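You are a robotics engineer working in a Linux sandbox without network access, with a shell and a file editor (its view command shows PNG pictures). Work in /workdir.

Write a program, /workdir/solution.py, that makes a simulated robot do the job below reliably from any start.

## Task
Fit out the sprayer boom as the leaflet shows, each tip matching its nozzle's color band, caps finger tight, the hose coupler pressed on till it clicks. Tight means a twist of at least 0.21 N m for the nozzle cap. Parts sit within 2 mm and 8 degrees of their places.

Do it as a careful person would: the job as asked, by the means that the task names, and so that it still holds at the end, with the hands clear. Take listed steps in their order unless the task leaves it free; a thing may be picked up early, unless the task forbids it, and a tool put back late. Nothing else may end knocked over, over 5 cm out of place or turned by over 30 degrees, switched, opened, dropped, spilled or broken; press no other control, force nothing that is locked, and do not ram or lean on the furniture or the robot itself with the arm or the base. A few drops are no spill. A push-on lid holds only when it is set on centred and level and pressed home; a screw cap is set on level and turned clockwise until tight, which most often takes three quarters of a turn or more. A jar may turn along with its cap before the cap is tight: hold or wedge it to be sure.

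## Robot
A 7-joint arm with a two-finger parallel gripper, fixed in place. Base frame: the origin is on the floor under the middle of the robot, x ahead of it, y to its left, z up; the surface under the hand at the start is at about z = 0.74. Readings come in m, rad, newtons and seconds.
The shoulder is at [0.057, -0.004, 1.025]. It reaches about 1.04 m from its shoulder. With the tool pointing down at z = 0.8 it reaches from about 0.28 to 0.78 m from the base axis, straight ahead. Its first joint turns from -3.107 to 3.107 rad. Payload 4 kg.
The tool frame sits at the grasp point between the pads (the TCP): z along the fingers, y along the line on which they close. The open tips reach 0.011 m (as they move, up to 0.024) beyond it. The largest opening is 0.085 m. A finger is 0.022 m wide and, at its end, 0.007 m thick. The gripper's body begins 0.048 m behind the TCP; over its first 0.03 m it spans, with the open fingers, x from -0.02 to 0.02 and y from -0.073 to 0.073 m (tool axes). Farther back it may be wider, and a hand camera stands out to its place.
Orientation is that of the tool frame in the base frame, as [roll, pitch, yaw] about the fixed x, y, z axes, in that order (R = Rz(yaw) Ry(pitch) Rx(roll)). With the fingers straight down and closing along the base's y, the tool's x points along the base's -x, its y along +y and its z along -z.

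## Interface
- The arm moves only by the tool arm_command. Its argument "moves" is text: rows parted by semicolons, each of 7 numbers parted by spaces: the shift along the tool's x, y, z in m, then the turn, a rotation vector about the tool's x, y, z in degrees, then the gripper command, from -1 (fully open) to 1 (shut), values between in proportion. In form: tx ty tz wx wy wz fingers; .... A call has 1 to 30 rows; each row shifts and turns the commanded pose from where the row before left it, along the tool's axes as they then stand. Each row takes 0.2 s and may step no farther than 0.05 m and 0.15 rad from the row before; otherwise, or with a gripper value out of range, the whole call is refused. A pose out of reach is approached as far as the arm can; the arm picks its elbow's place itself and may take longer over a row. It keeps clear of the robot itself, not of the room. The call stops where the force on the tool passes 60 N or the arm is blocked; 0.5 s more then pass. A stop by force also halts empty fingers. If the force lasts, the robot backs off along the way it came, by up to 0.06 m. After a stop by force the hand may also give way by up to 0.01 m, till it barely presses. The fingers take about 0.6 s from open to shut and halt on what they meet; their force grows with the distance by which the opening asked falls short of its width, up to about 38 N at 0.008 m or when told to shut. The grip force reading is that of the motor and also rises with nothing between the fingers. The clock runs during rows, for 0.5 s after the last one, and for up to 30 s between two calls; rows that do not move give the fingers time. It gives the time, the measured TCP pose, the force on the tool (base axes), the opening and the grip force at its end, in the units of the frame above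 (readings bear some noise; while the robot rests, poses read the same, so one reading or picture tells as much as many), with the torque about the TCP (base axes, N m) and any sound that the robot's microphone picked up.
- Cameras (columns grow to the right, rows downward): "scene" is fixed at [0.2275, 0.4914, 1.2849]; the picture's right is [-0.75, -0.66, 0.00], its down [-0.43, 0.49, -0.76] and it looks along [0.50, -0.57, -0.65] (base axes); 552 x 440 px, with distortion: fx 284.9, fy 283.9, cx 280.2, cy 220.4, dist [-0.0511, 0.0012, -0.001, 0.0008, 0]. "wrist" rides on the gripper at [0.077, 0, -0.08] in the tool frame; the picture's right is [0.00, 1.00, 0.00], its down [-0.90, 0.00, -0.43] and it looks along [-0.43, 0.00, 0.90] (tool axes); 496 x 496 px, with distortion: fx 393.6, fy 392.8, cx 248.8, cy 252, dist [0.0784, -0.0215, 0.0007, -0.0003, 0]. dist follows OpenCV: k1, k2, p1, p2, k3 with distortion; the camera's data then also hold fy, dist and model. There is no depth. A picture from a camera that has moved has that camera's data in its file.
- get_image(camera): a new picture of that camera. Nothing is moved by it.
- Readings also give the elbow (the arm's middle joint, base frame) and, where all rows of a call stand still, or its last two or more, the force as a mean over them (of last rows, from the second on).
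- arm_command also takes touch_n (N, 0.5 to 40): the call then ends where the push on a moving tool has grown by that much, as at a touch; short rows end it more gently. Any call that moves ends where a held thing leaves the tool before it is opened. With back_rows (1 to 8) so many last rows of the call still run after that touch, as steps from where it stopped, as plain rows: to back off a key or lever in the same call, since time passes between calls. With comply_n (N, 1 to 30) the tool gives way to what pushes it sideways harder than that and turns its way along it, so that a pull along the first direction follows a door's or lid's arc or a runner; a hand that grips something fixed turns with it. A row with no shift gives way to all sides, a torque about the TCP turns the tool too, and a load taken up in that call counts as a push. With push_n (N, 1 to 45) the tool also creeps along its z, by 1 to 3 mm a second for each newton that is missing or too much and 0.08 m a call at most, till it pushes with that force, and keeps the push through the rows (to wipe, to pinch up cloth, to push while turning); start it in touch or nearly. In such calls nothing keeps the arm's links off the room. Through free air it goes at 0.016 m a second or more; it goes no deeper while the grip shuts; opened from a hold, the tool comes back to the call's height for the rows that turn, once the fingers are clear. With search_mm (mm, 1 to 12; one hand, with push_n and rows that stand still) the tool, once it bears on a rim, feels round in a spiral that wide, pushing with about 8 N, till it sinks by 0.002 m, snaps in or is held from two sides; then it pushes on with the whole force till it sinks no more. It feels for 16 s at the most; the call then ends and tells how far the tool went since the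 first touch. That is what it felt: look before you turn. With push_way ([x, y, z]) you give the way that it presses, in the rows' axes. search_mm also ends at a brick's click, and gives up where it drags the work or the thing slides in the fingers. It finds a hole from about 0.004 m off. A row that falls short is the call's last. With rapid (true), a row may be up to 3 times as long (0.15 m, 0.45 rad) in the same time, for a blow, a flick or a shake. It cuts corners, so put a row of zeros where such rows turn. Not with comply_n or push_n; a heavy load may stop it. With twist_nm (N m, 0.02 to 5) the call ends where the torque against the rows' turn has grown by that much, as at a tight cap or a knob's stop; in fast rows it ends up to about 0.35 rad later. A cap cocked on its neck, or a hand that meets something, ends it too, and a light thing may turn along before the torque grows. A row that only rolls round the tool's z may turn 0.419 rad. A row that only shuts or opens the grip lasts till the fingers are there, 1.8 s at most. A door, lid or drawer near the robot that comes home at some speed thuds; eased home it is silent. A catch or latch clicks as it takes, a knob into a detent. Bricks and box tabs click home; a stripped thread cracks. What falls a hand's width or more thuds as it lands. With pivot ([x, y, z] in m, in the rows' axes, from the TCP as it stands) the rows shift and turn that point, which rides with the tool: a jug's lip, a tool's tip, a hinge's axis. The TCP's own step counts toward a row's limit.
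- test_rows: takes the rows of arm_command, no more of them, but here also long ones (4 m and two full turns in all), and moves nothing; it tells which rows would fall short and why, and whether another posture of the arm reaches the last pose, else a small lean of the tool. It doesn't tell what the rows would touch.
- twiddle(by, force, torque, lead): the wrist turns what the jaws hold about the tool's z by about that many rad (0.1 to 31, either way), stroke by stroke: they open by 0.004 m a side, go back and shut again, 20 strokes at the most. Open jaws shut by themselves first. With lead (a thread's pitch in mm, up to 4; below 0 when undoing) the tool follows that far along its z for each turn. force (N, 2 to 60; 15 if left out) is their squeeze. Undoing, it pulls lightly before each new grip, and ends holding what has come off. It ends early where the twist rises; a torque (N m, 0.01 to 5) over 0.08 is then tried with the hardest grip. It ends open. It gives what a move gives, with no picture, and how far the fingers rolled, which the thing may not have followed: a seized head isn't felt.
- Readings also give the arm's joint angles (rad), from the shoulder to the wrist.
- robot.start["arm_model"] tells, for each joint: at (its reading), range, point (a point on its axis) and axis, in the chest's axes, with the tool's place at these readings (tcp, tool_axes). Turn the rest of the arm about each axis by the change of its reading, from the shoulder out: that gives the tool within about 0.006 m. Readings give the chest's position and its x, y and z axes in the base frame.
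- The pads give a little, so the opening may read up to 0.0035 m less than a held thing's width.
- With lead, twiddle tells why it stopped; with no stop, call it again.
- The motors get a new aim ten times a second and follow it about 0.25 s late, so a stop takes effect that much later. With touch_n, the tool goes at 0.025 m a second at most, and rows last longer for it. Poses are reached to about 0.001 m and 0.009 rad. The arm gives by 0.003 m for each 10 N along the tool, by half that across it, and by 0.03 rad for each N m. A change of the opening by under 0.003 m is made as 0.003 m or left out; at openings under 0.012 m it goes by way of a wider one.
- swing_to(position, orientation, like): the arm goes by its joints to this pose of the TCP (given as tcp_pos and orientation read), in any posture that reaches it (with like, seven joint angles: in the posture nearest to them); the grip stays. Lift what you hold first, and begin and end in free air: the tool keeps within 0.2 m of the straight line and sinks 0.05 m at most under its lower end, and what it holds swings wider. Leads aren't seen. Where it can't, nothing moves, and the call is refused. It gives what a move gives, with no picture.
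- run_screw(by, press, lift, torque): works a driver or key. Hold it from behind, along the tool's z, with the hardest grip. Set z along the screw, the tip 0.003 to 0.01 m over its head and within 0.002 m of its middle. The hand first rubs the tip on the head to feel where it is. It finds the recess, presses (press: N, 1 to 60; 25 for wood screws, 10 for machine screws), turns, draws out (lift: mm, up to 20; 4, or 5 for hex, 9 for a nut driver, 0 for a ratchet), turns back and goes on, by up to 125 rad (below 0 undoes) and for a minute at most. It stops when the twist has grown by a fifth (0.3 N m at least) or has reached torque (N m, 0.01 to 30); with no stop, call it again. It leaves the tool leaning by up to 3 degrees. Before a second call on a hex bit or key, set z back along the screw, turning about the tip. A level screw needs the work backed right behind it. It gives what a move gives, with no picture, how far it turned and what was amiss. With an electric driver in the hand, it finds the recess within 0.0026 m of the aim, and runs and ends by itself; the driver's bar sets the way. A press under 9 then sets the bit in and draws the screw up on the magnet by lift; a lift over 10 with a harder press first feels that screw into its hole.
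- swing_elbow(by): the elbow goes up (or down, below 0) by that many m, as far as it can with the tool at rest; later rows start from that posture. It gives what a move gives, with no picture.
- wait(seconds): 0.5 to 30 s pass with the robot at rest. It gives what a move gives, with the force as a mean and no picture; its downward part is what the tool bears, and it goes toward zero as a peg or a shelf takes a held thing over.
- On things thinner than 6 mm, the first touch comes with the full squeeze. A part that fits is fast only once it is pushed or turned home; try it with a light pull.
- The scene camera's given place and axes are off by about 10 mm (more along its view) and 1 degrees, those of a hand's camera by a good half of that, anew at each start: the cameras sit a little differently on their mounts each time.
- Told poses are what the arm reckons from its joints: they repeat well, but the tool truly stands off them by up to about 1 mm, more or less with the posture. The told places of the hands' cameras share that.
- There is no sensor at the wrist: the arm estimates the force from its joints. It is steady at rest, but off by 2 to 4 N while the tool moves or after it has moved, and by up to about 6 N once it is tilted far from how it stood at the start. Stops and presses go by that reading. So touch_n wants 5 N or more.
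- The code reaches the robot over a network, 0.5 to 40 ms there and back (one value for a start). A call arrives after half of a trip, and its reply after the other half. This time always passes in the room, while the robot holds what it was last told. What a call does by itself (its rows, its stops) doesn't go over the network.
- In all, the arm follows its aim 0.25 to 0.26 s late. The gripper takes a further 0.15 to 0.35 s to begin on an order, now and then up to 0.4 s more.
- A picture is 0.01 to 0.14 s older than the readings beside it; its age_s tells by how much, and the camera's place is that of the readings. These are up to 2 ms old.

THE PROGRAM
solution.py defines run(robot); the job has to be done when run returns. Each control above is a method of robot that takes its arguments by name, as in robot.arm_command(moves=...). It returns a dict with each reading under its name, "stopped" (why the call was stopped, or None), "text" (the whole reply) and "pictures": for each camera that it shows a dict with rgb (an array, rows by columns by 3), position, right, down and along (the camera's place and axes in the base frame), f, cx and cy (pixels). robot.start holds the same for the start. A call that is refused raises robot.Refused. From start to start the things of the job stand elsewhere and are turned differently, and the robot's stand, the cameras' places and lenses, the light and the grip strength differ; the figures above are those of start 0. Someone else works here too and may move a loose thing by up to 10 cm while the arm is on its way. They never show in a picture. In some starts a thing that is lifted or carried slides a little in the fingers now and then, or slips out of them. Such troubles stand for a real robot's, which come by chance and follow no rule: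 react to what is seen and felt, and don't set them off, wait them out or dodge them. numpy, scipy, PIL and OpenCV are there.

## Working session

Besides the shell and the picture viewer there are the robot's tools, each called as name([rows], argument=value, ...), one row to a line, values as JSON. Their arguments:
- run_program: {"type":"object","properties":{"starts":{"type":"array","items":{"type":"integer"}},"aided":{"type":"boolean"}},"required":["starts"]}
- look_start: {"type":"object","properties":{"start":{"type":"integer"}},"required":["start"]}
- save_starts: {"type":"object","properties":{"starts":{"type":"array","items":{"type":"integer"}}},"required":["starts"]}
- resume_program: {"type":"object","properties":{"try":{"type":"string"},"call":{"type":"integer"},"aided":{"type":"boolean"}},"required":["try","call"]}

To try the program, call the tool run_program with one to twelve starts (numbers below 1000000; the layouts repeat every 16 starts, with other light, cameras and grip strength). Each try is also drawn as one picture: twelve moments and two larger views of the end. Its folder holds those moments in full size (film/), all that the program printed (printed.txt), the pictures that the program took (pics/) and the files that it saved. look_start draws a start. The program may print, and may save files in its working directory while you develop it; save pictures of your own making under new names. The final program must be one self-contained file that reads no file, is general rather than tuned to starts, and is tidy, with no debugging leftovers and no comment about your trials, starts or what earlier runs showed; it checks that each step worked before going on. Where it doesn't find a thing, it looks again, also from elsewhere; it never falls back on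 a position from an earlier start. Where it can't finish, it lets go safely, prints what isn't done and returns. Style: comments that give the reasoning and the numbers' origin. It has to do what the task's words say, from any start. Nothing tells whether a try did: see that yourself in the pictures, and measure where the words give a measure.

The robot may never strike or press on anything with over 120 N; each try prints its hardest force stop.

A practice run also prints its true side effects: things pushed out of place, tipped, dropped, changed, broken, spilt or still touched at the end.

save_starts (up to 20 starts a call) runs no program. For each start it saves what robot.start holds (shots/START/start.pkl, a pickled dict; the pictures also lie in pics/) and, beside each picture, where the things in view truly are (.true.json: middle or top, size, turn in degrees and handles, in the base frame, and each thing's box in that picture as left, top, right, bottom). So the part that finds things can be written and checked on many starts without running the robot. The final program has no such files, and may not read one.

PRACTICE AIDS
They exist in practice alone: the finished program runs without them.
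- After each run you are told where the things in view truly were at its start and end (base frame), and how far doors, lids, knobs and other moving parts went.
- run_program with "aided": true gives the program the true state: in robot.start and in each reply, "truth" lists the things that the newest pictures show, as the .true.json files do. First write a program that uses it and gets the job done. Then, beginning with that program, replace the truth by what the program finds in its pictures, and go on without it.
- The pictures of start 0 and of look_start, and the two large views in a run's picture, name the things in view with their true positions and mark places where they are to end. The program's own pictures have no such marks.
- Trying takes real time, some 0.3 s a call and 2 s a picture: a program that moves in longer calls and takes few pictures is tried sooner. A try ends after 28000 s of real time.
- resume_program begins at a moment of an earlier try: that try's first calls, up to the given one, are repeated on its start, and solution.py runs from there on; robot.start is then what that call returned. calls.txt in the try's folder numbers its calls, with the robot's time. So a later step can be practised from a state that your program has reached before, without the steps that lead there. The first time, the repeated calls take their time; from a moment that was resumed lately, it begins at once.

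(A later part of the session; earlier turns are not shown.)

```bash
cd /workdir && cat exp_w11.py exp_w12.py exp_w9.py exp_w8.py; diff src_pin/70_job.py src/70_job.py | head -120
```

```text
def run(robot):
    F = Fitter(robot); F.survey(); arm, B = F.arm, F.bench; F.planner = P = Planner(arm, B, F.mount)
    rng = np.random.default_rng()
    def truth(p, r=0.04):
        T = [t for t in robot.get_image(camera="wrist")["truth"] if "washer" in t["name"] and apart(np.array(t["centre"]), p) < r and (r < 0.1 or t["centre"][2] < 0.744)]
        return T[0] if T else None
    seat = B.nozzles["red"]; part = None
    V = [(a, b) for a in (8.5, 11.5, 13) for b in (35, 12)]
    for n in range(30):
        try:
            asked, speed = V[n % 6]
            if part is None:
                pegs = [b for b in B.parts(WASHER) if B.on_peg(b)]
                if not pegs: break
                F.set_aside(cheapest(P.detour(b, Body(WASHER, seat.p), seat) for b in pegs)); part = B.loose[-1]
            g = Grip(part, 0, 0); S = [s for s in P.stances(g, part) if s and s.cost < 1.2]
            if not S: part = None; continue
            so = arm.set_opening
            arm.set_opening = lambda w: so(max(w, (11.5 if asked == 11.5 else 8.5) * MM))
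            s = S[rng.integers(len(S))]
            try: F.take(s)
            finally: arm.set_opening = so
            if asked == 13: arm.set_opening(13 * MM)
            w = truth(arm.p); tip = arm.p + arm.axes @ g.point; z0 = round((w["centre"][2] - tip[2]) / MM, 1) if w else 99; t0 = w["tilt"] if w else 99; o0 = arm.opening
            spot = P.free_spots()[0]; h = arm.azimuth(spot) + rng.uniform(-1, 1); A = hand_axes(h)
            p, _ = g.pose(Body(WASHER, spot), h)
            legs = [(at_height(arm.aim_p, 0.9), arm.aim_axes), (at_height(p, 0.9) + 0.1 * direction(B.heading), hand_axes(h + 0.7)), (at_height(p, 0.9), A), (p + 0.03 * UP, A)]
            lost = next((k for k, (q, axes) in enumerate(legs) if not arm.follow(arm.line((arm.aim_p, arm.aim_axes), (q, axes), speed * MM, 0.12 * speed / 35) + [(q, axes)])), -1)
            w = truth(arm.p); tip = arm.p + arm.axes @ g.point
            note("CARRY", asked, speed, "lost" if lost >= 0 else "ok", lost, (arm.reading["stopped"] or "")[11:18], "z", z0, round((w["centre"][2] - tip[2]) / MM, 1) if w else 99, "tilt", t0, w and w["tilt"], round(o0 / MM, 1), round(arm.opening / MM, 1))
            if arm.holds():
                arm.move(p + 0.03 * UP, A); arm.feel_to(p + MM * UP, A); F.let_go(0.03); part = Body(WASHER, spot); B.loose.append(part); continue
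        except Trouble as e: note("CARRY", asked, speed, "trouble", e)
        F.grip = None; arm.set_opening(0.07); F.rise(); B.loose = [b for b in B.loose if b is not part]
        F.look(at_height(arm.p, B.table), 0.33, arm.azimuth(arm.p), -15 * DEG); w = truth(arm.p, 0.3); part = None
        if w: part = Body(WASHER, at_height(np.array(w["centre"]), B.table)); B.loose.append(part)

def run(robot):
    F = Fitter(robot); F.survey(); arm, B = F.arm, F.bench; F.planner = P = Planner(arm, B, F.mount)
    so = arm.set_opening
    for first, then in ((13.5, (8.5, 0, 13.5, 16.6, 8.5)), (8.5, (0, 17.0, 8.5, 17.3, 8.5, 17.6, 8.5)), (16.6, (13, 8.5, 0))):
        part = B.parts(WASHER)[0]; g = Grip(part, 0, 0)
        arm.set_opening = lambda w: so(first * MM)
        try: F.take(cheapest(P.stances(g, part)))
        except Trouble as e: note("SQ trouble", e, arm.opening); F.rise()
        arm.set_opening = so
        note("SQ first", first, arm.opening / MM, arm.reading["finger_force"])
        spot = P.free_spots()[0]; F.travel(*g.pose(Body(WASHER, spot + 8 * MM * UP), arm.azimuth(spot)))
        for w in then:
            so(w * MM); note("SQ", w, arm.opening / MM, arm.reading["finger_force"], bool(arm.reading["stopped"]))
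        F.grip = None; F.let_go(0.03); B.loose.append(Body(WASHER, spot))

def run(robot):
    F = Fitter(robot); F.survey(); arm, B = F.arm, F.bench; F.planner = P = Planner(arm, B, F.mount)
    rng = np.random.default_rng()
    def truth(p):
        T = [t for t in robot.get_image(camera="wrist")["truth"] if "washer" in t["name"] and apart(np.array(t["centre"]), p) < 0.04]
        return T[0] if T else None
    seat = B.nozzles["red"]
    F.set_aside(cheapest(P.detour(b, Body(WASHER, seat.p), seat) for b in B.parts(WASHER)))
    part = B.loose[-1]; g = Grip(part, 0, 0); h = arm.azimuth(part.p)
    for n in range(27):
        press, asked = [(a, b) for a in (0.7, 0, -1.5) for b in (13.5, 11.5, 9)][n % 9]
        arm.width = 25 * MM
        p, A = g.pose(part, h + rng.uniform(-0.3, 0.3)); arm.move(p + 15 * MM * UP, A)
        w = truth(part.p)
        if not w or w["tilt"] % 180 > 10: note("LOST", w); break
        part.p = at_height(np.array(w["centre"]), part.p[2]); p, A = g.pose(part, heading_and_lean(A)[0])
        arm.settle(p + 2 * MM * UP, A, g.point)
        arm.move(arm.aim_p - 3.5 * MM * UP, step=2 * MM); z0 = arm.p[2]; f0 = arm.force[2]
        arm.move(at_height(arm.aim_p, z0 + press * MM))
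        arm.set_opening(asked * MM); s1 = bool(arm.reading["stopped"])
        out = [press, asked, round((z0 - p[2]) / MM, 1), round(f0, 1), round((arm.p[2] - z0) / MM, 1), int(s1), round(arm.opening / MM, 1), arm.reading["finger_force"]]
        ok = arm.move(arm.aim_p + 15 * MM * UP, step=12 * MM) and arm.follow([(arm.aim_p + d * MM * direction(h), A) for d in (20, -20, 20, -20, 0, 0, 0, 0, 0, 0)])
        w = truth(part.p); tip = arm.p + arm.axes @ g.point
        note("PICK", *out, int(ok), round(arm.opening / MM, 1), arm.reading["finger_force"], round((w["centre"][2] - tip[2]) / MM, 1) if w else 99, w["tilt"] if w else 99)
        arm.move(at_height(arm.aim_p, z0 + 0.5 * MM), step=5 * MM); arm.set_opening(25 * MM)
    F.rise()
    F.travel(at_height(arm.shoulder + 0.4 * direction(-2.5 if h > -0.6 else 1.5), 1.1), hand_axes(-2.5 if h > -0.6 else 1.5))

def run(robot):
    F = Fitter(robot); F.survey(); arm, B = F.arm, F.bench; F.planner = P = Planner(arm, B, F.mount)
    rng = np.random.default_rng()
    def last(p):
        T = [t for t in KEPT[-1]["truth"] if apart(np.array(t["centre"]), p) < 0.03]
        return [next((t for t in T if n in t["name"]), None) for n in ("washer", "strainer")]
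    def report(tag, a, b, p):
        d = [int((y["yaw"] - x["yaw"] + 180) % 360 - 180) if x and y else None for x, y in zip(a, b)]; w = b[0]
        note("NOZ", tag, d, w and (np.round((w["centre"] - p) / MM).astype(int).tolist(), w["tilt"]), b[1] and b[1]["centre"][2], a[0] and a[0]["tilt"], len(KEPT) - 1)
    parts, pin = B.parts, F.pinpoint
    for colour in COLOURS:
        seat = B.nozzles[colour]
        for shape in (STRAINER, WASHER):
            step = Step(shape, seat)
            for _ in range(2):
                try:
                    B.parts = parts
                    if shape is WASHER:
                        low = lambda s: [b for b in parts(s) if b.p[2] < B.table + 3 * MM]
                        if not low(shape):
                            goal = Body(shape, seat.at(0))
                            F.pinpoint = lambda *a: None
                            F.set_aside(cheapest(P.detour(b, goal, seat) for b in parts(shape)))
                        F.pinpoint = pin
                        B.parts = low
                    step.stance = F.fetch(step)
                    F.set_on(step)
                    if shape is WASHER:
                        F.snap(); a = last(seat.p); stash("release", F, seat, step.stance.body, np.zeros(3), "soft")
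                    rise = F.rise; p0 = arm.p
                    F.rise = lambda: (note("  drift", (arm.p - p0) / MM), rise())[1]
                    F.let_go(step.stance.opening); F.rise = rise
                    if shape is WASHER: F.snap(); report(f"soft z{a[0] and a[0]['centre'][2]} o{KEPT[-2]['opening'] / MM:.1f}", a, last(seat.p), seat.p)
                    break
                except Trouble as e:
                    B.parts = parts
                    note("TROUBLE", e); F.free_hand(step); F.lost.clear()
                    if not B.parts(shape): break
    F.travel(at_height(arm.shoulder + 0.4 * direction(-1.58), 1.1), hand_axes(-1.58))
17a18
> LEAST_STEP = 3.2 * MM     # the fingers may leave out a change of under 3 mm
49a51,54
>     @property
>     def squashed(self):
>         return self.grip and self.grip.part.shape is WASHER and self.arm.opening < self.grip.width - 2 * MM
> 
52,54c57,64
<         trial = body.carried()
<         seek(trial, [view], span, others=others)
<         quality = fit([trial], [view], [2, 2, 0, 0, 0, 5 * body.lying], others=others) * painted(trial, [view], others)
---
>         def likeness(trial):
>             edges = fit([trial], [view], [2, 2, 0, 0, 0, 5 * body.lying], others=others)
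>             # Under the hand a lying strainer mirrors only wood, so its outline has to do.
>             return edges * max(painted(trial, [view], others), 0.8 * (body.shape is STRAINER and body.lying))
> 
>         trials = [body.carried(), body.carried()]
>         seek(trials[1], [view], span, others=others)
>         quality, trial = max(((likeness(trial), trial) for trial in trials), key=lambda entry: entry[0])
62,77d71
<     def pinpoint(self, body, stance, others):
<         """Shifts a body level to where it shows from just over a stance. One
<         picture cannot tell nearer from higher, so the hand is also turned across."""
<         arm, (p, axes) = self.arm, stance.pose(12 * MM)
<         arm.width = 60 * MM
<         views, trial = [], body.carried()
<         for turned in (axes @ turn(side * np.pi / 2 * UP) for side in (-1, 1, 0)):
<             gap = self.bench.clearance(p + hand_points(arm.width) @ turned.T, self.bench.blocks())
<             if arm.ease(p, turned) >= 0 and gap > 4 * MM:
<                 self.travel(p, turned)
<                 views.append(self.snap())
<         if len(views) > 1 and fit([trial], views, [1, 1, 1, 0, 0, 0], others=others) > GOOD_FIT:
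<             note("  pinpoint", len(KEPT) - 1, len(views), body.shape.name, (trial.p - body.p) @ axes / MM)
<             stash("pinpoint", self, body, trial, len(views))
<             body.p = at_height(trial.p, body.p[2])
< 
85,88d78
<         if part.shape is WASHER:
<             self.pinpoint(part, stance, bench.near(part.p, [part]))
<             arm.width = stance.opening
<             self.travel(*stance.pose(12 * MM))
96c86,88
<         arm.set_opening(grip.least_width - (9 if part.shape in (CAP, COUPLER) else 4) * MM)
---
>         # The pads give a little, and a washer that no peg backs squashes by 5 mm.
>         soft = part.shape is WASHER and not bench.on_peg(part)
>         arm.set_opening(grip.least_width - (9 if soft or part.shape in (CAP, COUPLER) else 4) * MM)
98,99c90
<         # The pads give a little, and a loose washer squashes by 3 mm.
<         if not (arm.holds() and grip.least_width - 3.5 * MM < arm.opening < grip.width + 1.5 * MM):
---
>         if not (arm.holds() and grip.least_width - (7 if soft else 3.5) * MM < arm.opening < grip.width + 1.5 * MM):
102a94,96
>         if soft and stance.lift:      # it lies level with the fingertips, wherever the top truly is
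>             up = arm.axes[2]
>             inside.p += ((hand_points(grip.width) @ up).min() - inside.p @ up + part.p[2] - part.bottom) * up
119,120c113,116
<         """Eases the grip before it opens, since squeezed rubber springs back."""
<         for width in [*(self.arm.opening + np.array([-0.7, 2.5]) * MM if self.grip else ()), opening]:
---
>         """Opens at once, so that the part leaves both pads together. A squashed
>         washer springs back slowly, so there the fingers ease off step by step."""
>         steps = np.arange(self.arm.width, self.grip.width, LEAST_STEP) + LEAST_STEP if self.squashed else []
>         for width in [*steps, opening]:
166c162,163
<             if not bench.parts(shape):
---
>             parts = [part for part in bench.parts(shape) if not bench.on_peg(part)] or bench.parts(shape)
>             if not parts:
169c166
<             transfer = cheapest(self.planner.direct(part, goal, seat) for part in bench.parts(shape))
---
>             transfer = cheapest(self.planner.direct(part, goal, seat) for part in parts)
172,173c169
<             detour = cramped > 3 and detours < 3 and cheapest(
<                 self.planner.detour(part, goal, seat) for part in bench.parts(shape))
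---
>             detour = cramped > 3 and detours < 3 and cheapest(self.planner.detour(part, goal, seat) for part in parts)
177,180c173
<                 note(f"{step}", "cost", transfer.cost, "pitch", round(transfer.take.grip.pitch / DEG), "off", transfer.take.grip.point[0], transfer.take.body.p, transfer.take.cost, transfer.give.cost, "lift", transfer.give.lift / MM)
<                 if shape is WASHER:
<                     self.pinpoint(seat, transfer.give, bench.fitted_on(seat))
<                     transfer.give.body.p = at_height(seat.p, goal.p[2])
---
>                 note(f"{step}", "cost", transfer.cost, "pitch", round(transfer.take.grip.pitch / DEG), "off", transfer.take.grip.point[0], transfer.take.body.p, transfer.take.cost, transfer.give.cost, "lift", transfer.give.lift / MM, "slope", round(np.arcsin(min(1, transfer.give.body.axis[2])) / DEG))
184c177
<                 self.miss(bench.parts(shape)[0], "lies where it cannot be taken")
---
>                 self.miss(parts[0], "lies where it cannot be taken")
193a187,188
>         if self.squashed:
>             part.squash(arm.axes[:, 1], arm.opening / (2 * WASHER.radius))
195,198c190,197
<         note("  held", quality, (part.p - self.held.p) @ arm.axes / MM)
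<         # If a part never looks right against this background, feeling has to do.
<         if step.tries <= MOST_TRIES // 2 and (quality < WEAK_FIT or np.linalg.norm(part.p - self.held.p) > 1.5 * MM):
<             raise Trouble(f"the {step.shape.name} has slid in the fingers")
---
>         slide = (part.p - self.held.p) @ arm.axes
>         note("  held", quality, slide / MM)
>         if quality < WEAK_FIT or np.linalg.norm(slide) > 1.5 * MM:
>             # If a part never looks right against this background, feeling has to do.
>             if step.tries <= MOST_TRIES // 2:
>                 raise Trouble(f"the {step.shape.name} has slid in the fingers")
>         elif self.squashed:   # its depth in the fingers is known, so one picture tells its place
>             self.grip.part.p[0] += slide[0]
200,204c199,204
<         if apart(seen.p, seat.p) < 1.5 * MM and step.shape is not WASHER:
<             stance.body.p = at_height(seen.p, stance.body.p[2])
<         way = step.heights.clear - step.heights.set_on
<         centred = arm.settle(*stance.pose(way), self.grip.point, (0.1 if step.shape is WASHER else 0.25) * MM)
<         if centred and step.shape is not WASHER:
---
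>         if apart(seen.p, seat.p) < 1.5 * MM:      # this picture and the survey are about equally good
>             stance.body.p = at_height((seen.p + seat.p) / 2, stance.body.p[2])
>         way, washer = step.heights.clear - step.heights.set_on, step.shape is WASHER
>         # A washer has no taper to lead it in, and under 1 mm of play.
>         centred = arm.settle(*stance.pose(way), self.grip.point, (0.1 if washer else 0.25) * MM)
>         if centred and not washer:
```

```bash
cd /workdir && sed -n 140,330p src/50_bench.py; for n in $(ls runs | cut -c1-3 | sort -u); do c=$(cat runs/${n}*/log.txt 2>/dev/null | grep -c '^NOZ'); [ "$c" != 0 ] && echo -n "$n:$c "; done; echo
```

```text
        foot, heading = self.leaflet
        along, behind, _ = (p - foot) @ turn(UP * heading)
        return abs(along) < LEAFLET_HALF + 20 * MM and behind > -20 * MM

    def find_rack(self, views):
        """Places the rack by a washer on its peg and the three dark holes."""
        pegged = [part.p for part in self.loose if self.on_peg(part)]
        best = 0.0
        for heading, peg in itertools.product(np.arange(0, 360, 1.5) * DEG, PEGS if pegged else ()):
            way, across = direction(heading), direction(heading + np.pi / 2)
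            centre = at_height(pegged[0] - peg * way, self.table + RACK_HEIGHT)
            if all(apart(centre + np.outer(PEGS, way), p).min() < 3 * MM for p in pegged):
                points = centre - np.outer(PEGS, way) + np.outer([0, -11 * MM, 11 * MM], across)[:, None]
                depth, count = np.zeros(3), np.full(3, 0.1)
                for view in views:
                    dark, seen = view.sample(view.project(points), view.likeness("black")), view.sees(points[0])
                    depth, count = depth + seen * (dark[0] - dark[1:].max(axis=0)), count + seen
                if np.median(depth / count) > best:
                    best, self.rack = np.median(depth / count), (centre, heading)

    def mask(self, view):
        """Where a view shows fingers, boom or leaflet, whose paints are also those of parts."""
        if view not in self.masks:
            ends = view.far_points.reshape(-1, 3)
            blocked = np.any([body.hides(view.eye, ends) for body in self.hiders], axis=0)
            if self.leaflet:
                foot, heading = self.leaflet
                page = [LEAFLET_HALF * direction(heading),
                        LEAFLET_LEAN * direction(heading + np.pi / 2) + LEAFLET_HEIGHT * UP]
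                u, v, w = np.linalg.solve(np.stack([*page, foot - view.eye], axis=1), (ends - view.eye).T)
                blocked |= (abs(u) < w) & (v > 0) & (v < w)
            self.masks[view] = view.finger_mask + blocked.reshape(view.finger_mask.shape)
        return self.masks[view]

    def floor(self, p, below=np.inf):
        """Height of the top at p: table, plate or rack."""
        blocks = np.array(self.floors())
        return max([self.table, *blocks[(self.beside(p[None], blocks)[0] < 0) & (blocks[:, 6] < below), 6]])

    def supports(self, shape, p):
        """The heights on which a part at about p may rest; the rack is light and may have shifted."""
        floors = {self.floor(p + 7 * MM * direction(k * np.pi / 2)) for k in range(4)}
        return floors | ({self.table + PEG_HEIGHT} if shape is WASHER else set())

    def on_peg(self, part):
        return part.shape is WASHER and part.p[2] > self.table + RACK_HEIGHT + 4 * MM

    def floors(self):
        plate = [block(self.middle, self.table + PLATE_HEIGHT, PLATE_HALF, self.heading)]
        return plate + ([block(self.rack[0], self.table + RACK_HEIGHT, RACK_HALF, self.rack[1])] if self.rack else [])

    def blocks(self, without=()):
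        """All obstacles; the sizes are those measured in pictures."""
        blocks = self.floors() + [block(self.middle, self.table + top * MM, (0.232, half * MM), self.heading)
                                  for half, top in ((11, 36), (9.5, 38.5), (7.5, 41.5))]        # the round pipe
        for side in (-1, 1):
            blocks += [block(self.at(side * 0.142), self.table + 51 * MM, (0.015, 0.021), self.heading),    # clamp
                       block(self.at(side * 0.224), self.table + 43 * MM, (0.009, 0.013), self.heading),    # end plug
                       block(self.at(side * 0.228), self.table + 12 * MM, (0.004, 0.029), self.heading)]    # bolts
        for seat in [*self.nozzles.values(), self.inlet] if self.inlet else []:
            blocks += [block(seat.p, self.table + 47 * MM, (0.015, 0.0175), self.heading),     # saddle
                       block(seat.p, seat.p[2], radius=seat.shape.radius)]
        if not self.inlet:
            blocks.append(block(self.middle, self.table + RIM_HEIGHT, (0.25, 0.05), self.heading))
        if self.rack:
            pegs = self.rack[0] + np.outer(PEGS, direction(self.rack[1]))
            blocks += [block(peg, self.table + 32 * MM, radius=6 * MM) for peg in pegs
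                       if all(apart(peg, part.p) > 5 * MM for part in without)]
        # Till the leaflet is found it may stand anywhere behind the plate.
        foot, heading = self.leaflet or (self.at(0, PLATE_HALF[1]), self.heading + np.pi)
        half = LEAFLET_HALF + (0.02 if self.leaflet else 0.3)
        for rise in np.arange(8) / 8:
            centre = foot + (rise * LEAFLET_LEAN + 0.095) * direction(heading + np.pi / 2)
            blocks.append(block(centre, self.table + (rise + 1 / 8) * LEAFLET_HEIGHT, (half, 0.1), heading))
        for part in self.loose + self.fitted:
            if part not in without:
                radius, half, upright = part.shape.radius, part.shape.height / 2, abs(part.axis[2]) > 0.8
                blocks.append(block(part.middle, part.middle[2] + half, radius=radius) if upright else
                              block(part.middle, part.middle[2] + radius, (half, radius), bearing(part.axis)))
        return np.array(blocks)

    @staticmethod
    def beside(points, blocks):
        """How far each point lies outside each block, seen from above."""
        x, y, heading, length, width, radius, _ = blocks.T
        dx, dy = points[:, :1] - x, points[:, 1:2] - y
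        along = abs(dx * np.cos(heading) + dy * np.sin(heading)) - length
        across = abs(dy * np.cos(heading) - dx * np.sin(heading)) - width
        return np.where((along > 0) & (across > 0), np.hypot(along, across), np.maximum(along, across)) - radius

    def clearance(self, points, blocks):
        """The least gap between points and blocks, counted up to 30 mm."""
        least = 30 * MM
        for first in range(0, len(points), 200):
            some = points[first:first + 200]
            centre = some.mean(axis=0)
            near = blocks[(self.beside(centre[None], blocks)[0] < apart(some, centre).max() + least)
                          & (blocks[:, 6] > some[:, 2].min() - least)]
            least = np.maximum(self.beside(some, near), some[:, 2:] - near[:, 6]).min(initial=least)
        return least

    def near(self, p, without=()):
        """The bodies that may hide something at p."""
        return [body for body in self.hiders + self.loose + self.fitted if body not in without
                and (abs((p - body.p) @ self.outward) if body.shape is PIPE else apart(body.p, p)) < 0.08]

    def identify(self, shape, height, spot, views, axes):
        """The best of several attitudes for a part whose point at `height` was
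        sighted at `spot`, with the quality of its fit."""
        others = self.near(spot)
        views = [view for view in views if view.sees(spot[None])[0]
                 and not any(body.hides(view.eye, spot[None])[0] for body in others)]
        views = sorted(views, key=lambda view: np.linalg.norm(view.eye - spot))[:4]
        if len(views) < 2:
            return 0.0, None
        tries = []
        for axis, floor in itertools.product(axes, self.supports(shape, spot)):
            body = Body(shape, spot - height * axis, axis)
            body.p[2] += floor - body.bottom
            tries.append((seek(body, views[:3], 7.5 * MM, 1.5 * MM), body))
        tries.sort(key=lambda entry: -entry[0])
        best = (0.0, None)
        for score, body in tries[:3]:
            if score > max(0.3, 0.85 * tries[0][0]):
                spread = [3, 3, 2] + [8 * body.lying] * 3
                quality = fit([body], views, spread, others=others, reaches=(3, 2, 1.5)) * painted(body, views, others)
                best = max(best, (quality, body), key=lambda entry: entry[0])
        quality, body = best
        if body and shape is CAP and len(axes) > 1:
            # The open end shows more faintly than the top, by about 0.1.
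            ways = [Body(HOLLOW_CAP, body.p, body.axis), Body(HOLLOW_CAP, body.at(CAP.height), -body.axis)]
            way = max(ways, key=lambda way: seek(way, views, 0) - 0.05 * way.axis[2])
            body = Body(CAP, way.p, way.axis)
        return quality, body

    def find(self, shape, count, views, grid, slopes, most_spots=12):
        """Adds parts of a shape on the grid to the loose ones, and returns whether
        `count` are known then. Their axes may climb by any of `slopes` degrees."""
        axes = [direction(yaw, slope) for slope in np.array(slopes) * DEG if slope >= 0 or shape is not WASHER
                for yaw in np.linspace(0, 2 * np.pi, int(23 * np.cos(slope)) + 1, endpoint=False)]
        masks = [self.mask(view) for view in views]

        def wanted(p):
            return (len(self.parts(shape)) < count
                    and all(apart(part.middle, p) > part.shape.radius + 3 * MM for part in self.loose))

        doubtful = []
        for paint, radius, height in MARKS[shape]:
            spots = filter(wanted, sightings(paint, radius * MM, views, masks, grid))
            for spot in itertools.islice(spots, most_spots):
                quality, body = self.identify(shape, height * MM, spot, views, axes)
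                note("find", shape.name, spot, quality, body and body.axis)
                if quality > SURE_FIT:
                    self.loose.append(self.rested(body))
                elif quality > GOOD_FIT and not self.by_leaflet(body.middle):
                    doubtful.append((quality, body))
        for _, body in sorted(doubtful, key=lambda entry: -entry[0]):
            if wanted(body.middle):
                self.loose.append(self.rested(body))
        if shape is WASHER and not self.rack:
            self.find_rack(views)
        return len(self.parts(shape)) >= count

    def rested(self, body):
        """The body without the small errors of its fit: at the slope and the
        height at which such a part rests, where it is near them."""
        axis = -body.axis if body.shape is WASHER and body.axis[2] < 0 else body.axis      # both faces are alike
        slope = np.pi / 2 - angle_between(UP, axis)
        for usual in np.array([90, -90, LYING_SLOPE[body.shape]]) * DEG:
            slope = usual if abs(slope - usual) < 11 * DEG else slope
        axis = direction(bearing(axis), slope)
        rested = Body(body.shape, body.middle - axis * body.shape.height / 2, axis)
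        gap = min((floor - rested.bottom for floor in self.supports(body.shape, body.middle)), key=abs)
        rested.p[2] += gap if abs(gap) < 3 * MM else 0
        return rested

    def parts(self, shape):
        return [part for part in self.loose if part.shape is shape]

    def fitted_on(self, seat):
        return [part for part in self.fitted if apart(part.p, seat.p) < 0.01]
047:27 049:35 050:27 051:35 052:33 055:25 057:39 060:35 
```

```bash
cd /workdir && for n in 047 060; do echo == $n; for d in runs/${n}*; do echo -n "${d##*start}: "; grep '^NOZ' $d/log.txt | sed -E 's/^NOZ //; s/ 0.806//; s/ [0-9]+$//; s/, /,/g; s/z0.83//' | tr '\n' '|'; echo; done; done; cat exp_w6.py; cat exp_w7.py
```

```text
== 047
242: 0 [-1,0] ([1,-1,-4],0)|0 [6,0] ([0,0,-4],0)|0 [None,-1] None|
248: -10 [2,0] ([0,0,-4],0)|0 [1,0] ([0,0,-4],0)|
253: 0 [6,None] ([0,0,2],22) None|0 [0,0] ([2,0,-4],0)|
255: -10 [0,0] ([0,-1,-4],0)|0 [0,0] ([0,0,-4],0)|0 [0,0] ([0,0,-4],0)|
258: 0 [0,0] ([1,0,-3],0)|
264: -10 [1,0] ([0,0,-4],0)|0 [0,0] ([0,0,-4],0)|0 [0,0] ([0,0,-4],0)|
269: 0 [-2,None] ([1,1,-2],17) None|0 [0,0] ([0,1,-4],0)|
271: -10 [-3,0] ([1,0,-4],0)|0 [0,0] ([0,-1,-4],0)|1 [0,0] ([0,-1,-4],0)|
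274: 0 [-42,0] ([0,-2,-3],0)|0 [0,0] ([0,0,-3],0)|
287: -10 [-2,0] ([0,0,-4],0)|0 [0,0] ([0,0,-4],0)|0 [0,0] ([0,1,-4],0)|
290: 0 [0,0] ([0,0,-4],0)|0 [1,0] ([1,-1,-3],0)|0 [0,0] ([1,0,-4],0)|
303: 
== 060
690: tilt2 2 o17.1 [3,0] ([0,-1,-3],0)|tilt2 2 o17.1 [4,0] ([0,-1,-4],0)|tilt1 2 o17.1 [-3,0] ([0,-1,-3],0)|
693: tilt2 3 o17.2 [3,0] ([0,0,-4],0)|tilt1 1 o17.2 [2,0] ([0,0,-3],0)|tilt1 1 o17.2 [-2,0] ([0,1,-3],0)|
694: tilt1 2 o17.7 [-3,0] ([0,0,-4],0)|tilt1 1 o17.0 [3,0] ([0,0,-4],0)|tilt1 1 o16.7 [0,0] ([0,1,-4],0)|
695: tilt1 2 o17.5 [1,0] ([0,0,-4],0)|tilt1 2 o17.1 [3,0] ([1,0,-4],0)|tilt1 1 o17.1 [-1,0] ([0,0,-4],0)|
696: tilt2 2 o17.2 [3,0] ([1,0,-4],0)|tilt1 2 o17.2 [5,0] ([0,-1,-4],0)|tilt1 2 o17.2 [2,0] ([0,-1,-3],0)|
697: tilt3 2 o17.2 [3,0] ([0,0,-4],0)|tilt2 1 o17.2 [2,0] ([0,0,-4],0)|tilt2 1 o17.2 [-1,0] ([0,0,-4],0)|
698: tilt2 1 o17.3 [3,0] ([0,0,-4],0)|
700: tilt2 2 o17.3 [2,0] ([0,0,-5],0)|tilt2 1 o17.3 [1,0] ([0,0,-5],0)|tilt2 1 o17.3 [2,0] ([0,0,-4],0)|
701: tilt2 2 o17.1 [3,0] ([0,1,-4],0)|tilt1 2 o17.1 [2,0] ([0,0,-4],0)|tilt1 1 o17.1 [None,-1] None|
702: tilt2 2 o17.2 [4,0] ([0,1,-4],0)|tilt2 2 o17.2 [2,0] ([-1,0,-4],0)|tilt1 2 o17.2 [-2,0] ([-1,0,-4],0)|
703: tilt1 3 o17.5 [2,0] ([1,0,-3],0)|tilt1 2 o17.3 [13,0] ([0,0,-3],0)|tilt1 2 o16.8 [1,0] ([0,1,-3],0)|
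704: tilt1 3 o17.3 [3,0] ([-2,-1,-4],0)|tilt1 2 o17.3 [1,0] ([-1,1,-4],0)|tilt0  o12.7 [None,-7] None|tilt0  o12.7 [5,0] ([-2,-1,-4],0)|

def run(robot):
    F = Fitter(robot); F.survey(); arm, B = F.arm, F.bench; F.planner = P = Planner(arm, B, F.mount)
    rng = np.random.default_rng()
    def truth(p):
        T = [t for t in robot.get_image(camera="wrist")["truth"] if apart(np.array(t["centre"]), p) < 0.03]
        return [next((t for t in T if n in t["name"]), None) for n in ("washer", "strainer")]
    def report(tag, a, b, p):
        d = [int((y["yaw"] - x["yaw"] + 180) % 360 - 180) if x and y else None for x, y in zip(a, b)]; w = b[0]
        note(tag, d, w and (np.round((w["centre"] - p) / MM).astype(int).tolist(), w["tilt"]), b[1] and b[1]["centre"][2], a[0] and a[0]["tilt"])
    for colour in COLOURS:
        seat = B.nozzles[colour]
        for shape in (STRAINER, WASHER):
            step = Step(shape, seat)
            for _ in range(2):
                try:
                    others = []
                    if shape is WASHER:
                        part = B.parts(WASHER)[0]; g = Grip(part, 0, 0); F.take(cheapest(P.stances(g, part)))
                        st = P.put_away(g); F.travel(*st.pose(6 * MM)); a = truth(st.body.p); F.let_go(st.opening); b = truth(st.body.p)
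                        report("TAB", a, b, st.body.p)
                        if not b[0]: break
                        others = B.parts(WASHER); B.loose = [x for x in B.loose if x.shape is not WASHER] + [st.body]
                    try: step.stance = F.fetch(step)
                    finally: B.loose += others
                    F.set_on(step)
                    if shape is WASHER:
                        a = [next((t for t in KEPT[-1]["truth"] if n in t["name"] and apart(np.array(t["centre"]), seat.p) < .03), None) for n in ("washer", "strainer")]
                    F.let_go(step.stance.opening)
                    if shape is WASHER: report(f"NOZ {round(step.stance.grip.pitch / DEG)}", a, truth(seat.p), seat.p)
                    break
                except Trouble as e:
                    note("TROUBLE", e); F.free_hand(step); F.lost.clear()
                    if not B.parts(shape): break
    F.travel(at_height(arm.shoulder + 0.3 * direction(0.9), 1.15), hand_axes(0.9))

def run(robot):
    F = Fitter(robot); F.survey(); arm, B = F.arm, F.bench; F.planner = P = Planner(arm, B, F.mount)
    rng = np.random.default_rng()
    def last(p):
        T = [t for t in KEPT[-1]["truth"] if apart(np.array(t["centre"]), p) < 0.03]
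        return [next((t for t in T if n in t["name"]), None) for n in ("washer", "strainer")]
    def report(tag, a, b, p):
        d = [int((y["yaw"] - x["yaw"] + 180) % 360 - 180) if x and y else None for x, y in zip(a, b)]; w = b[0]
        note("NOZ", tag, d, w and (np.round((w["centre"] - p) / MM).astype(int).tolist(), w["tilt"]), b[1] and b[1]["centre"][2], a[0] and a[0]["tilt"], len(KEPT) - 1)
    settle = arm.settle
    for colour, k in zip(COLOURS, rng.permutation(3)):
        seat = B.nozzles[colour]; v = VARIANTS[k % len(VARIANTS)]
        HOLDS[WASHER] = (17.5, 1.9, v.get("depth", 2.5))
        for shape in (STRAINER, WASHER):
            step = Step(shape, seat)
            for _ in range(2):
                try:
                    arm.settle = settle
                    step.stance = F.fetch(step)
                    if shape is WASHER:
                        step.stance.lift += v.get("up", 0) * MM
                        off = v.get("off", 0) * MM * direction(step.stance.heading)
                        arm.settle = lambda p, *more: settle(p + off, *more)
                    F.set_on(step)
                    if shape is WASHER:
                        F.snap(); a = last(seat.p); stash("release", F, seat, step.stance.body, off, v["name"])
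                    rise = F.rise; p0 = arm.p
                    F.rise = lambda: (note("  drift", (arm.p - p0) / MM), rise())[1]
                    F.let_go(step.stance.opening); F.rise = rise
                    if shape is WASHER: F.snap(); report(v["name"] + f" z{a[0] and a[0]['centre'][2]} o{KEPT[-2]['opening'] / MM:.1f}", a, last(seat.p), seat.p)
                    break
                except Trouble as e:
                    note("TROUBLE", e); F.free_hand(step); F.lost.clear()
                    if not B.parts(shape): break
    F.travel(at_height(arm.shoulder + 0.4 * direction(-1.58), 1.1), hand_axes(-1.58))
VARIANTS = [dict(name="tight")]
```

```bash
cd /workdir && ls runs/067_start1027 runs/067_start1027/film; ls runs/067_start1027/pics | tail -8; ls runs/067_start1035/pics | tail -8; cat mont.py
```

```text
runs/067_start1027:
calls.txt
film
film.png
pics
printed.txt
solution.py

runs/067_start1027/film:
00_0s.png
01_33s.png
02_67s.png
03_138s.png
04_205s.png
05_294s.png
06_373s.png
07_526s.png
08_723s.png
09_1072s.png
10_1191s.png
11_1357s.png
514_wrist.json
514_wrist.png
516_wrist.json
516_wrist.png
518_wrist.json
518_wrist.png
524_wrist.json
524_wrist.png
533_wrist.json
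533_wrist.png
535_wrist.json
535_wrist.png
537_wrist.json
537_wrist.png
543_wrist.json
543_wrist.png
import sys
from PIL import Image, ImageDraw
def mont(files,out,cols=3,scale=1.0):
    ims=[Image.open(f).convert('RGB') for f in files]
    ims=[i.resize((int(i.width*scale),int(i.height*scale)),Image.LANCZOS) for i in ims]
    w=max(i.width for i in ims);h=max(i.height for i in ims)
    rows=(len(ims)+cols-1)//cols
    M=Image.new('RGB',(w*cols,h*rows))
    for k,i in enumerate(ims):
        M.paste(i,(k%cols*w,k//cols*h))
        ImageDraw.Draw(M).text((k%cols*w+3,k//cols*h+3),files[k][-40:],fill=(0,255,255))
    M.save(out)
if __name__=='__main__':
    mont(sys.argv[4:],sys.argv[1],int(sys.argv[2]),float(sys.argv[3]))
```

```bash
cd /workdir && a=runs/067_start1027/pics; b=runs/067_start1035/pics; python mont.py v/c.png 3 0.8 $a/533_wrist.png $a/535_wrist.png $a/537_wrist.png $(ls $b/*_wrist.png | tail -4 | head -3)
```

```text
Traceback (most recent call last):
  File "/workdir/mont.py", line 14, in <module>
    mont(sys.argv[4:],sys.argv[1],int(sys.argv[2]),float(sys.argv[3]))
    ~~~~^^^^^^^^^^^^^^^^^^^^^^^^^^^^^^^^^^^^^^^^^^^^^^^^^^^^^^^^^^^^^^
  File "/workdir/mont.py", line 4, in mont
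    ims=[Image.open(f).convert('RGB') for f in files]
         ~~~~~~~~~~^^^
    fp = builtins.open(filename, "rb")
FileNotFoundError: [Errno 2] No such file or directory: 'runs/067_start1027/pics/533_wrist.png'
```

View /workdir/v/c.png

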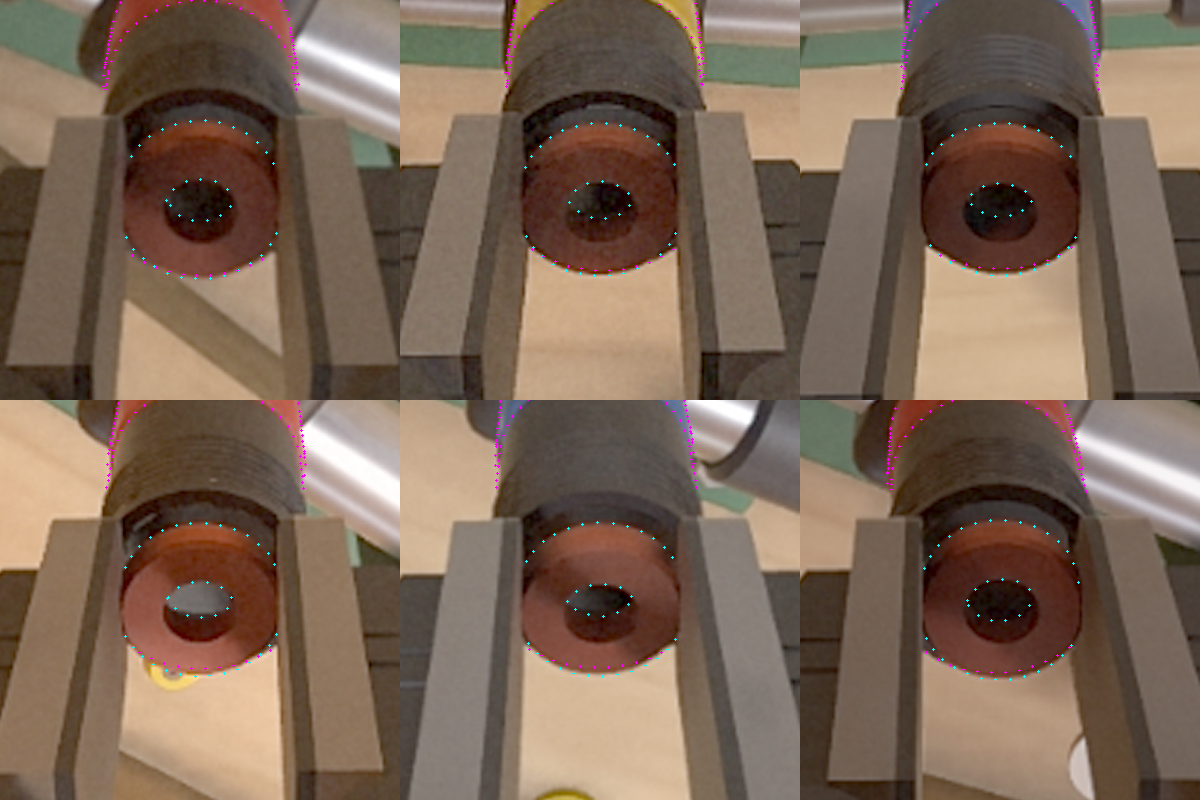

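```bash
cd /workdir && a=runs/067_start1027/pics; b=runs/067_start1035/pics; python mont.py v/d.png 3 0.8 $(ls $a/*_wrist.png | tail -4 | head -3) $(ls $b/*_wrist.png | tail -4 | head -3)
```

```text
(no output)
```

View /workdir/v/d.png

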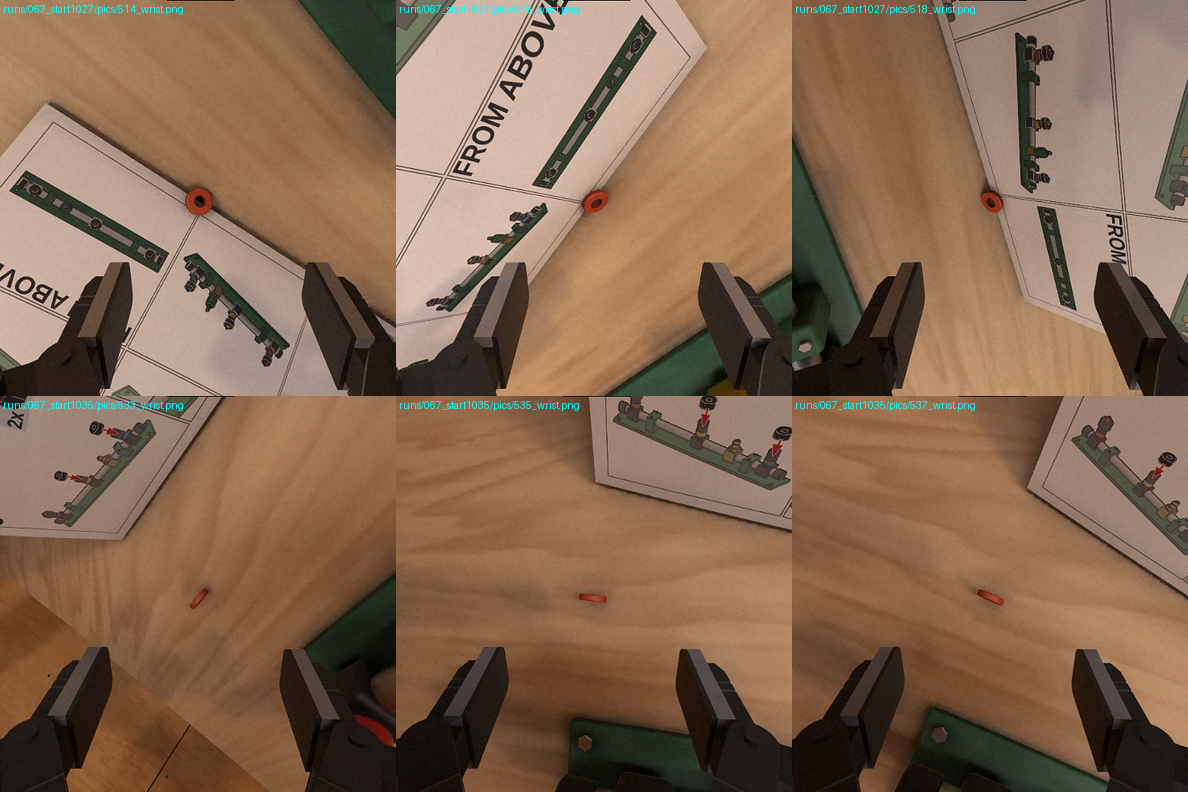

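```bash
cd /workdir && cat exp_w5.py exp_w4.py | cut -c1-220; cat t37.py; for n in $(ls runs | cut -c1-3 | sort -u); do c=$(cat runs/${n}*/log.txt runs/${n}*/printed.txt 2>/dev/null | grep -cE '^(NOZ|TAB|PROP|W |DROP)'); [ "$c" != 0 ] && echo -n "$n:$c "; done; echo
```

```text
def run(robot):
    F = Fitter(robot); F.survey(); arm, B = F.arm, F.bench; F.planner = P = Planner(arm, B, F.mount)
    rng = np.random.default_rng()
    def truth(p):
        T = [t for t in robot.get_image(camera="wrist")["truth"] if apart(np.array(t["centre"]), p) < 0.03]
        return [next((t for t in T if n in t["name"]), None) for n in ("washer", "strainer")]
    for colour in ("yellow", "blue", "red"):
        seat = B.nozzles[colour]
        try:
            step = Step(CAP, seat); step.stance = F.fetch(step); F.set_on(step); F.let_go(step.stance.opening)
            high = Body(seat.shape, seat.at(8 * MM))
            step = Step(STRAINER, high); step.tries = 9; step.stance = F.fetch(step); step.stance.lift = 1.5 * MM; F.set_on(step); F.let_go(step.stance.opening)
            B.fitted.append(Body(CAP, seat.at(-2 * MM)))
            part = B.parts(WASHER)[0]; g = Grip(part, 0, 0); F.take(cheapest(P.stances(g, part)))
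            p, A = g.pose(Body(WASHER, seat.at(10 * MM)), arm.azimuth(seat.p))
            F.travel(p + 30 * MM * UP, A); last = truth(seat.p); up = 0; note("SERIES", last)
            for n in range(30):
                h = rng.choice([1, 2, 3, 6, 12]) if n else 0
                T = turn(h * DEG * direction(rng.uniform(0, 7))) @ A
                arm.move(p + 8 * MM * UP, A); arm.move(p + ((7.5 if n else 3) + up) * MM * UP + (A - T) @ g.point, T); o = arm.opening
                arm.set_opening(26 * MM); F.grip = None; heard = arm.reading.get("heard")
                w, s = truth(seat.p)
                d = [int((a["yaw"] - b["yaw"] + 180) % 360 - 180) if a and b else None for a, b in zip((w, s), last)]; last = w, s or last[1]
                note("DROP", h, round(o / MM, 1), d, w and (np.round((w["centre"] - seat.p) / MM).astype(int).tolist(), w["tilt"]), s and (s["centre"][2], s["tilt"]), heard)
                if not w or w["tilt"] > 8 or w["centre"][2] < seat.p[2] + 10.5 * MM: break
                up = 1.4
                arm.move(p + flat(w["centre"] - seat.p) + up * MM * UP, A); arm.set_opening(13.5 * MM)
                if not arm.holds(): note("NOHOLD"); break
        except Trouble as e: note("TROUBLE", e)
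        F.let_go(0.045)
    F.travel(at_height(arm.shoulder + 0.4 * direction(arm.azimuth(arm.p)), 1.1), hand_axes(arm.azimuth(arm.p)))

def run(robot):
    import builtins
    F = Fitter(robot); F.survey(); arm, B = F.arm, F.bench; F.planner = P = Planner(arm, B, F.mount)
    rng = np.random.default_rng(); out = []
    def truth(name, p):
        return [t for t in robot.get_image(camera="wrist")["truth"] if t["name"] == name and apart(np.array(t["centre"]), p) < 0.03]
    for colour in COLOURS:
        seat = B.nozzles[colour]; v = VARIANTS[rng.integers(len(VARIANTS))]
        HOLDS[WASHER] = (17.5, 1.9, v.get("depth", 2.2))
        for shape in [STRAINER] * v.get("strainer", 1) + [WASHER]:
            step = Step(shape, seat)
            for _ in range(2):
                try:
                    step.stance = F.fetch(step)
                    if shape is WASHER: step.stance.lift += v.get("up", 0) * MM
                    F.set_on(step)
                    if shape is WASHER:
                        if v.get("off"): arm.move(arm.aim_p + v["off"] * MM * direction(rng.uniform(0, 7)))
                        if v.get("down"): arm.move(arm.aim_p - v["down"] * MM * UP)
                        a = truth("sealing washer", seat.p); fz = arm.force[2]
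                        for w in v.get("open", []): arm.set_opening(w * MM)
                    F.let_go(step.stance.opening)
                    if shape is WASHER:
                        b = truth("sealing washer", seat.p)
                        res = "ok" if b and b[0]["centre"][2] < .8255 else "ASKEW" if b else "GONE"
                        note("W", v["name"], res, colour, round(step.stance.grip.pitch / DEG), [((np.array(t["centre"]) * 1e3 - at_height(seat.p.round(2) * 1e3, 830)).round().astype(int).tolist(), t["tilt"], t["yaw"]) fo
                        out.append(NOTES[-1])
                    break
                except Trouble as e:
                    note("TROUBLE", e); F.free_hand(step); F.lost.clear()
                    if not B.parts(shape): break
    builtins.print(*[" ".join(o.split()[1:3]) for o in out], sep=";")
    F.travel(at_height(arm.shoulder + 0.4 * direction(-1.58), 1.1), hand_axes(-1.58))
VARIANTS = [dict(name="H", up=2, off=0.6), dict(name="N", up=2, off=0.6, strainer=0)]
from data import *
r=Run('061_start1001')
for i,shape,slope in ((79,STRAINER,-90),(65,STRAINER,-90),(79,COUPLER,-90),(65,STRAINER,7),(72,COUPLER,0)):
    B=bench_of(r.kept[i]);w=B.parts(WASHER)[0];B.loose.remove(w);P=Planner(fake_arm(),B,r.mount);seat=B.nozzles['yellow']
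    w=Body(shape,w.p,direction(bearing(w.axis),slope*DEG));w.p[2]+=B.table-w.bottom
    goal=Body(shape,seat.at(HEIGHTS[shape].set_on));out=[]
    for n in range(4):
        B.loose.append(w);t=time.time()
        if P.direct(w,goal,seat): out.append('direct');break
        d=P.detour(w,goal,seat);B.loose.remove(w)
        if not d: out.append(None);break
        w=d.give.body;out.append((str(w.axis),round(float(d.cost),1),round(time.time()-t)))
        if .8<w.axis[2]<.99: w=Body(shape,at_height(w.middle,B.table))
    print(i,shape.name,slope,out)
039:36 045:175 047:63 049:35 050:27 051:35 052:33 053:120 055:25 057:39 060:35 
```

```bash
cd /workdir && for n in 049 050 051 052 055 057; do echo == $n $(grep -h '^VARIANTS' $(ls -d runs/${n}* | head -1)/solution.py); cat runs/${n}*/log.txt | grep '^NOZ' | sed -E 's/^NOZ //; s/ 0.806//; s/, /,/g; s/z0.8//' | grep -vE '\[-?[0-5],0\] \(\[-?[0-2],-?[0-2],-[345]\],(0|180)\)' | tr '\n' '|'; echo; done
```

```text
== 049 VARIANTS = [dict(name="off1", off=1.0), dict(name="off1", off=1.0), dict(name="up8", up=8)]
off1 [-11,0] ([0,0,-4],0) 2 32|off1 [None,-17] None 1 26|up8 [7,0] ([0,0,-5],0) 1 38|off1 [2,1] ([0,0,-2],0) 1 26|off1 [13,0] ([1,-1,-2],0) 1 32|up8 [-39,-5] ([-1,3,1],33) 1 38|up8 [None,-5] None 0.810 1 32|off1 [-9,None] ([0,1,-5],0) None 1 71|up8 [-4,-1] ([0,-1,-3],0) 1 38|up8 [-3,1] ([0,1,-4],0) 2 26|off1 [-62,9] ([0,0,-5],180) 1 38|off1 [None,-8] None 2 26|off1 [10,1] ([0,0,-3],0) 2 26|up8 [None,2] None 1 33|off1 [0,None] ([0,0,-6],0) None 1 75|up8 [27,0] ([0,0,-3],0) 1 38|off1 [-6,0] ([0,1,-5],0) 2 26|
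== 050 VARIANTS = [dict(name="d.6", depth=0.6, heights=(0.5, -3, -6, 0)), dict(name="d-.2", depth=-0.2, heights=(1, -3, -6, 0)), dict(name="d.2", depth=0.2, heights=(1, -3, -6, 0))]
d.6 3 o17.3 [-4,47] ([-2,0,-2],17) 2 31|d.2 3 o17.0 [142,-1] ([3,2,1],145) 0 72|d.2 31 o17.2 [-75,12] ([1,0,-3],180) 1 26|d.6 31 o17.3 [-1,1] ([0,0,-3],0) 3 31|d.2 3 o17.3 [-6,None] ([0,0,-5],0) None 1 102|d.2 3 o16.7 [-1,1] ([0,0,-4],0) 1 26|d.6 3 o16.7 [None,-9] None 3 33|
== 051 VARIANTS = [dict(name="back", off=-0.8)]
back 32 o17.1 [28,5] ([0,-1,-3],0) 1 32|back 31 o17.2 [-2,None] ([0,0,-5],0) None 1 72|back 32 o17.1 [3,1] ([-1,-1,-4],0) 0 26|back 31 o17.3 [None,-2] None 2 32|back 32 o17.2 [None,19] None 2 26|back 32 o17.2 [-85,17] ([-2,0,-3],163) 2 38|back 31 o17.2 [29,-11] ([-1,-1,2],90) 2 26|back 31 o17.2 [49,-1] ([25,-10,-72],90) 1 38|back 32 o17.2 [-13,-1] ([0,0,-3],0) 2 26|back 32 o17.2 [-14,None] ([0,0,-6],0) None 1 71|back 32 o17.3 [None,65] None 1 26|back 32 o17.2 [None,75] None 1 26|back 32 o17.2 [None,-2] None 2 51|
== 052 VARIANTS = [dict(name="tight")]
tight 32 o17.1 [None,12] None 1 32|tight 31 o17.1 [-69,1] ([0,1,-3],180) 2 44|tight 33 o17.3 [None,11] None 2 32|tight 32 o17.3 [None,19] None 2 44|tight 32 o16.8 [0,0] ([-1,-1,-6],0) 2 56|tight 32 o17.2 [34,-2] ([0,0,-3],0) 1 56|tight 32 o17.2 [6,-6] ([0,-1,-3],0) 1 32|tight 31 o17.2 [-3,0] ([0,0,-2],0) 1 52|tight 33 o17.2 [4,1] ([0,0,-4],0) 1 44|tight 32 o17.2 [2,1] ([-1,0,-4],0) 1 56|tight 32 o17.3 [26,-30] ([-4,-2,2],46) 2 44|
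== 055
soft 3 o14.8 [0,None] ([0,-1,-5],0) None 0 46|soft 32 o15.6 [1,0] ([0,-1,-1],21) 0 55|
== 057
tiltNone zNone o7.2 [None,None] None None 27|tiltNone zNone o7.2 [None,0] None 39|tiltNone zNone o7.2 [None,0] None 48|tiltNone zNone o6.8 [None,0] None 39|tiltNone zNone o7.3 [None,0] None 62|tilt180 3 o12.8 [6,0] ([0,-1,-3],180) 72|tilt0 3 o12.3 [8,-5] ([0,-1,-3],0) 78|tilt0 31 o12.9 [None,6] None 28|tilt0 3 o12.9 [-1,-1] ([1,0,-4],0) 66|tiltNone zNone o7.0 [None,0] None 39|tilt0 31 o13.3 [-6,0] ([0,-1,-4],0) 49|tilt0 31 o12.9 [-1,1] ([0,-1,-4],0) 55|tiltNone zNone o6.4 [None,0] None 27|
```

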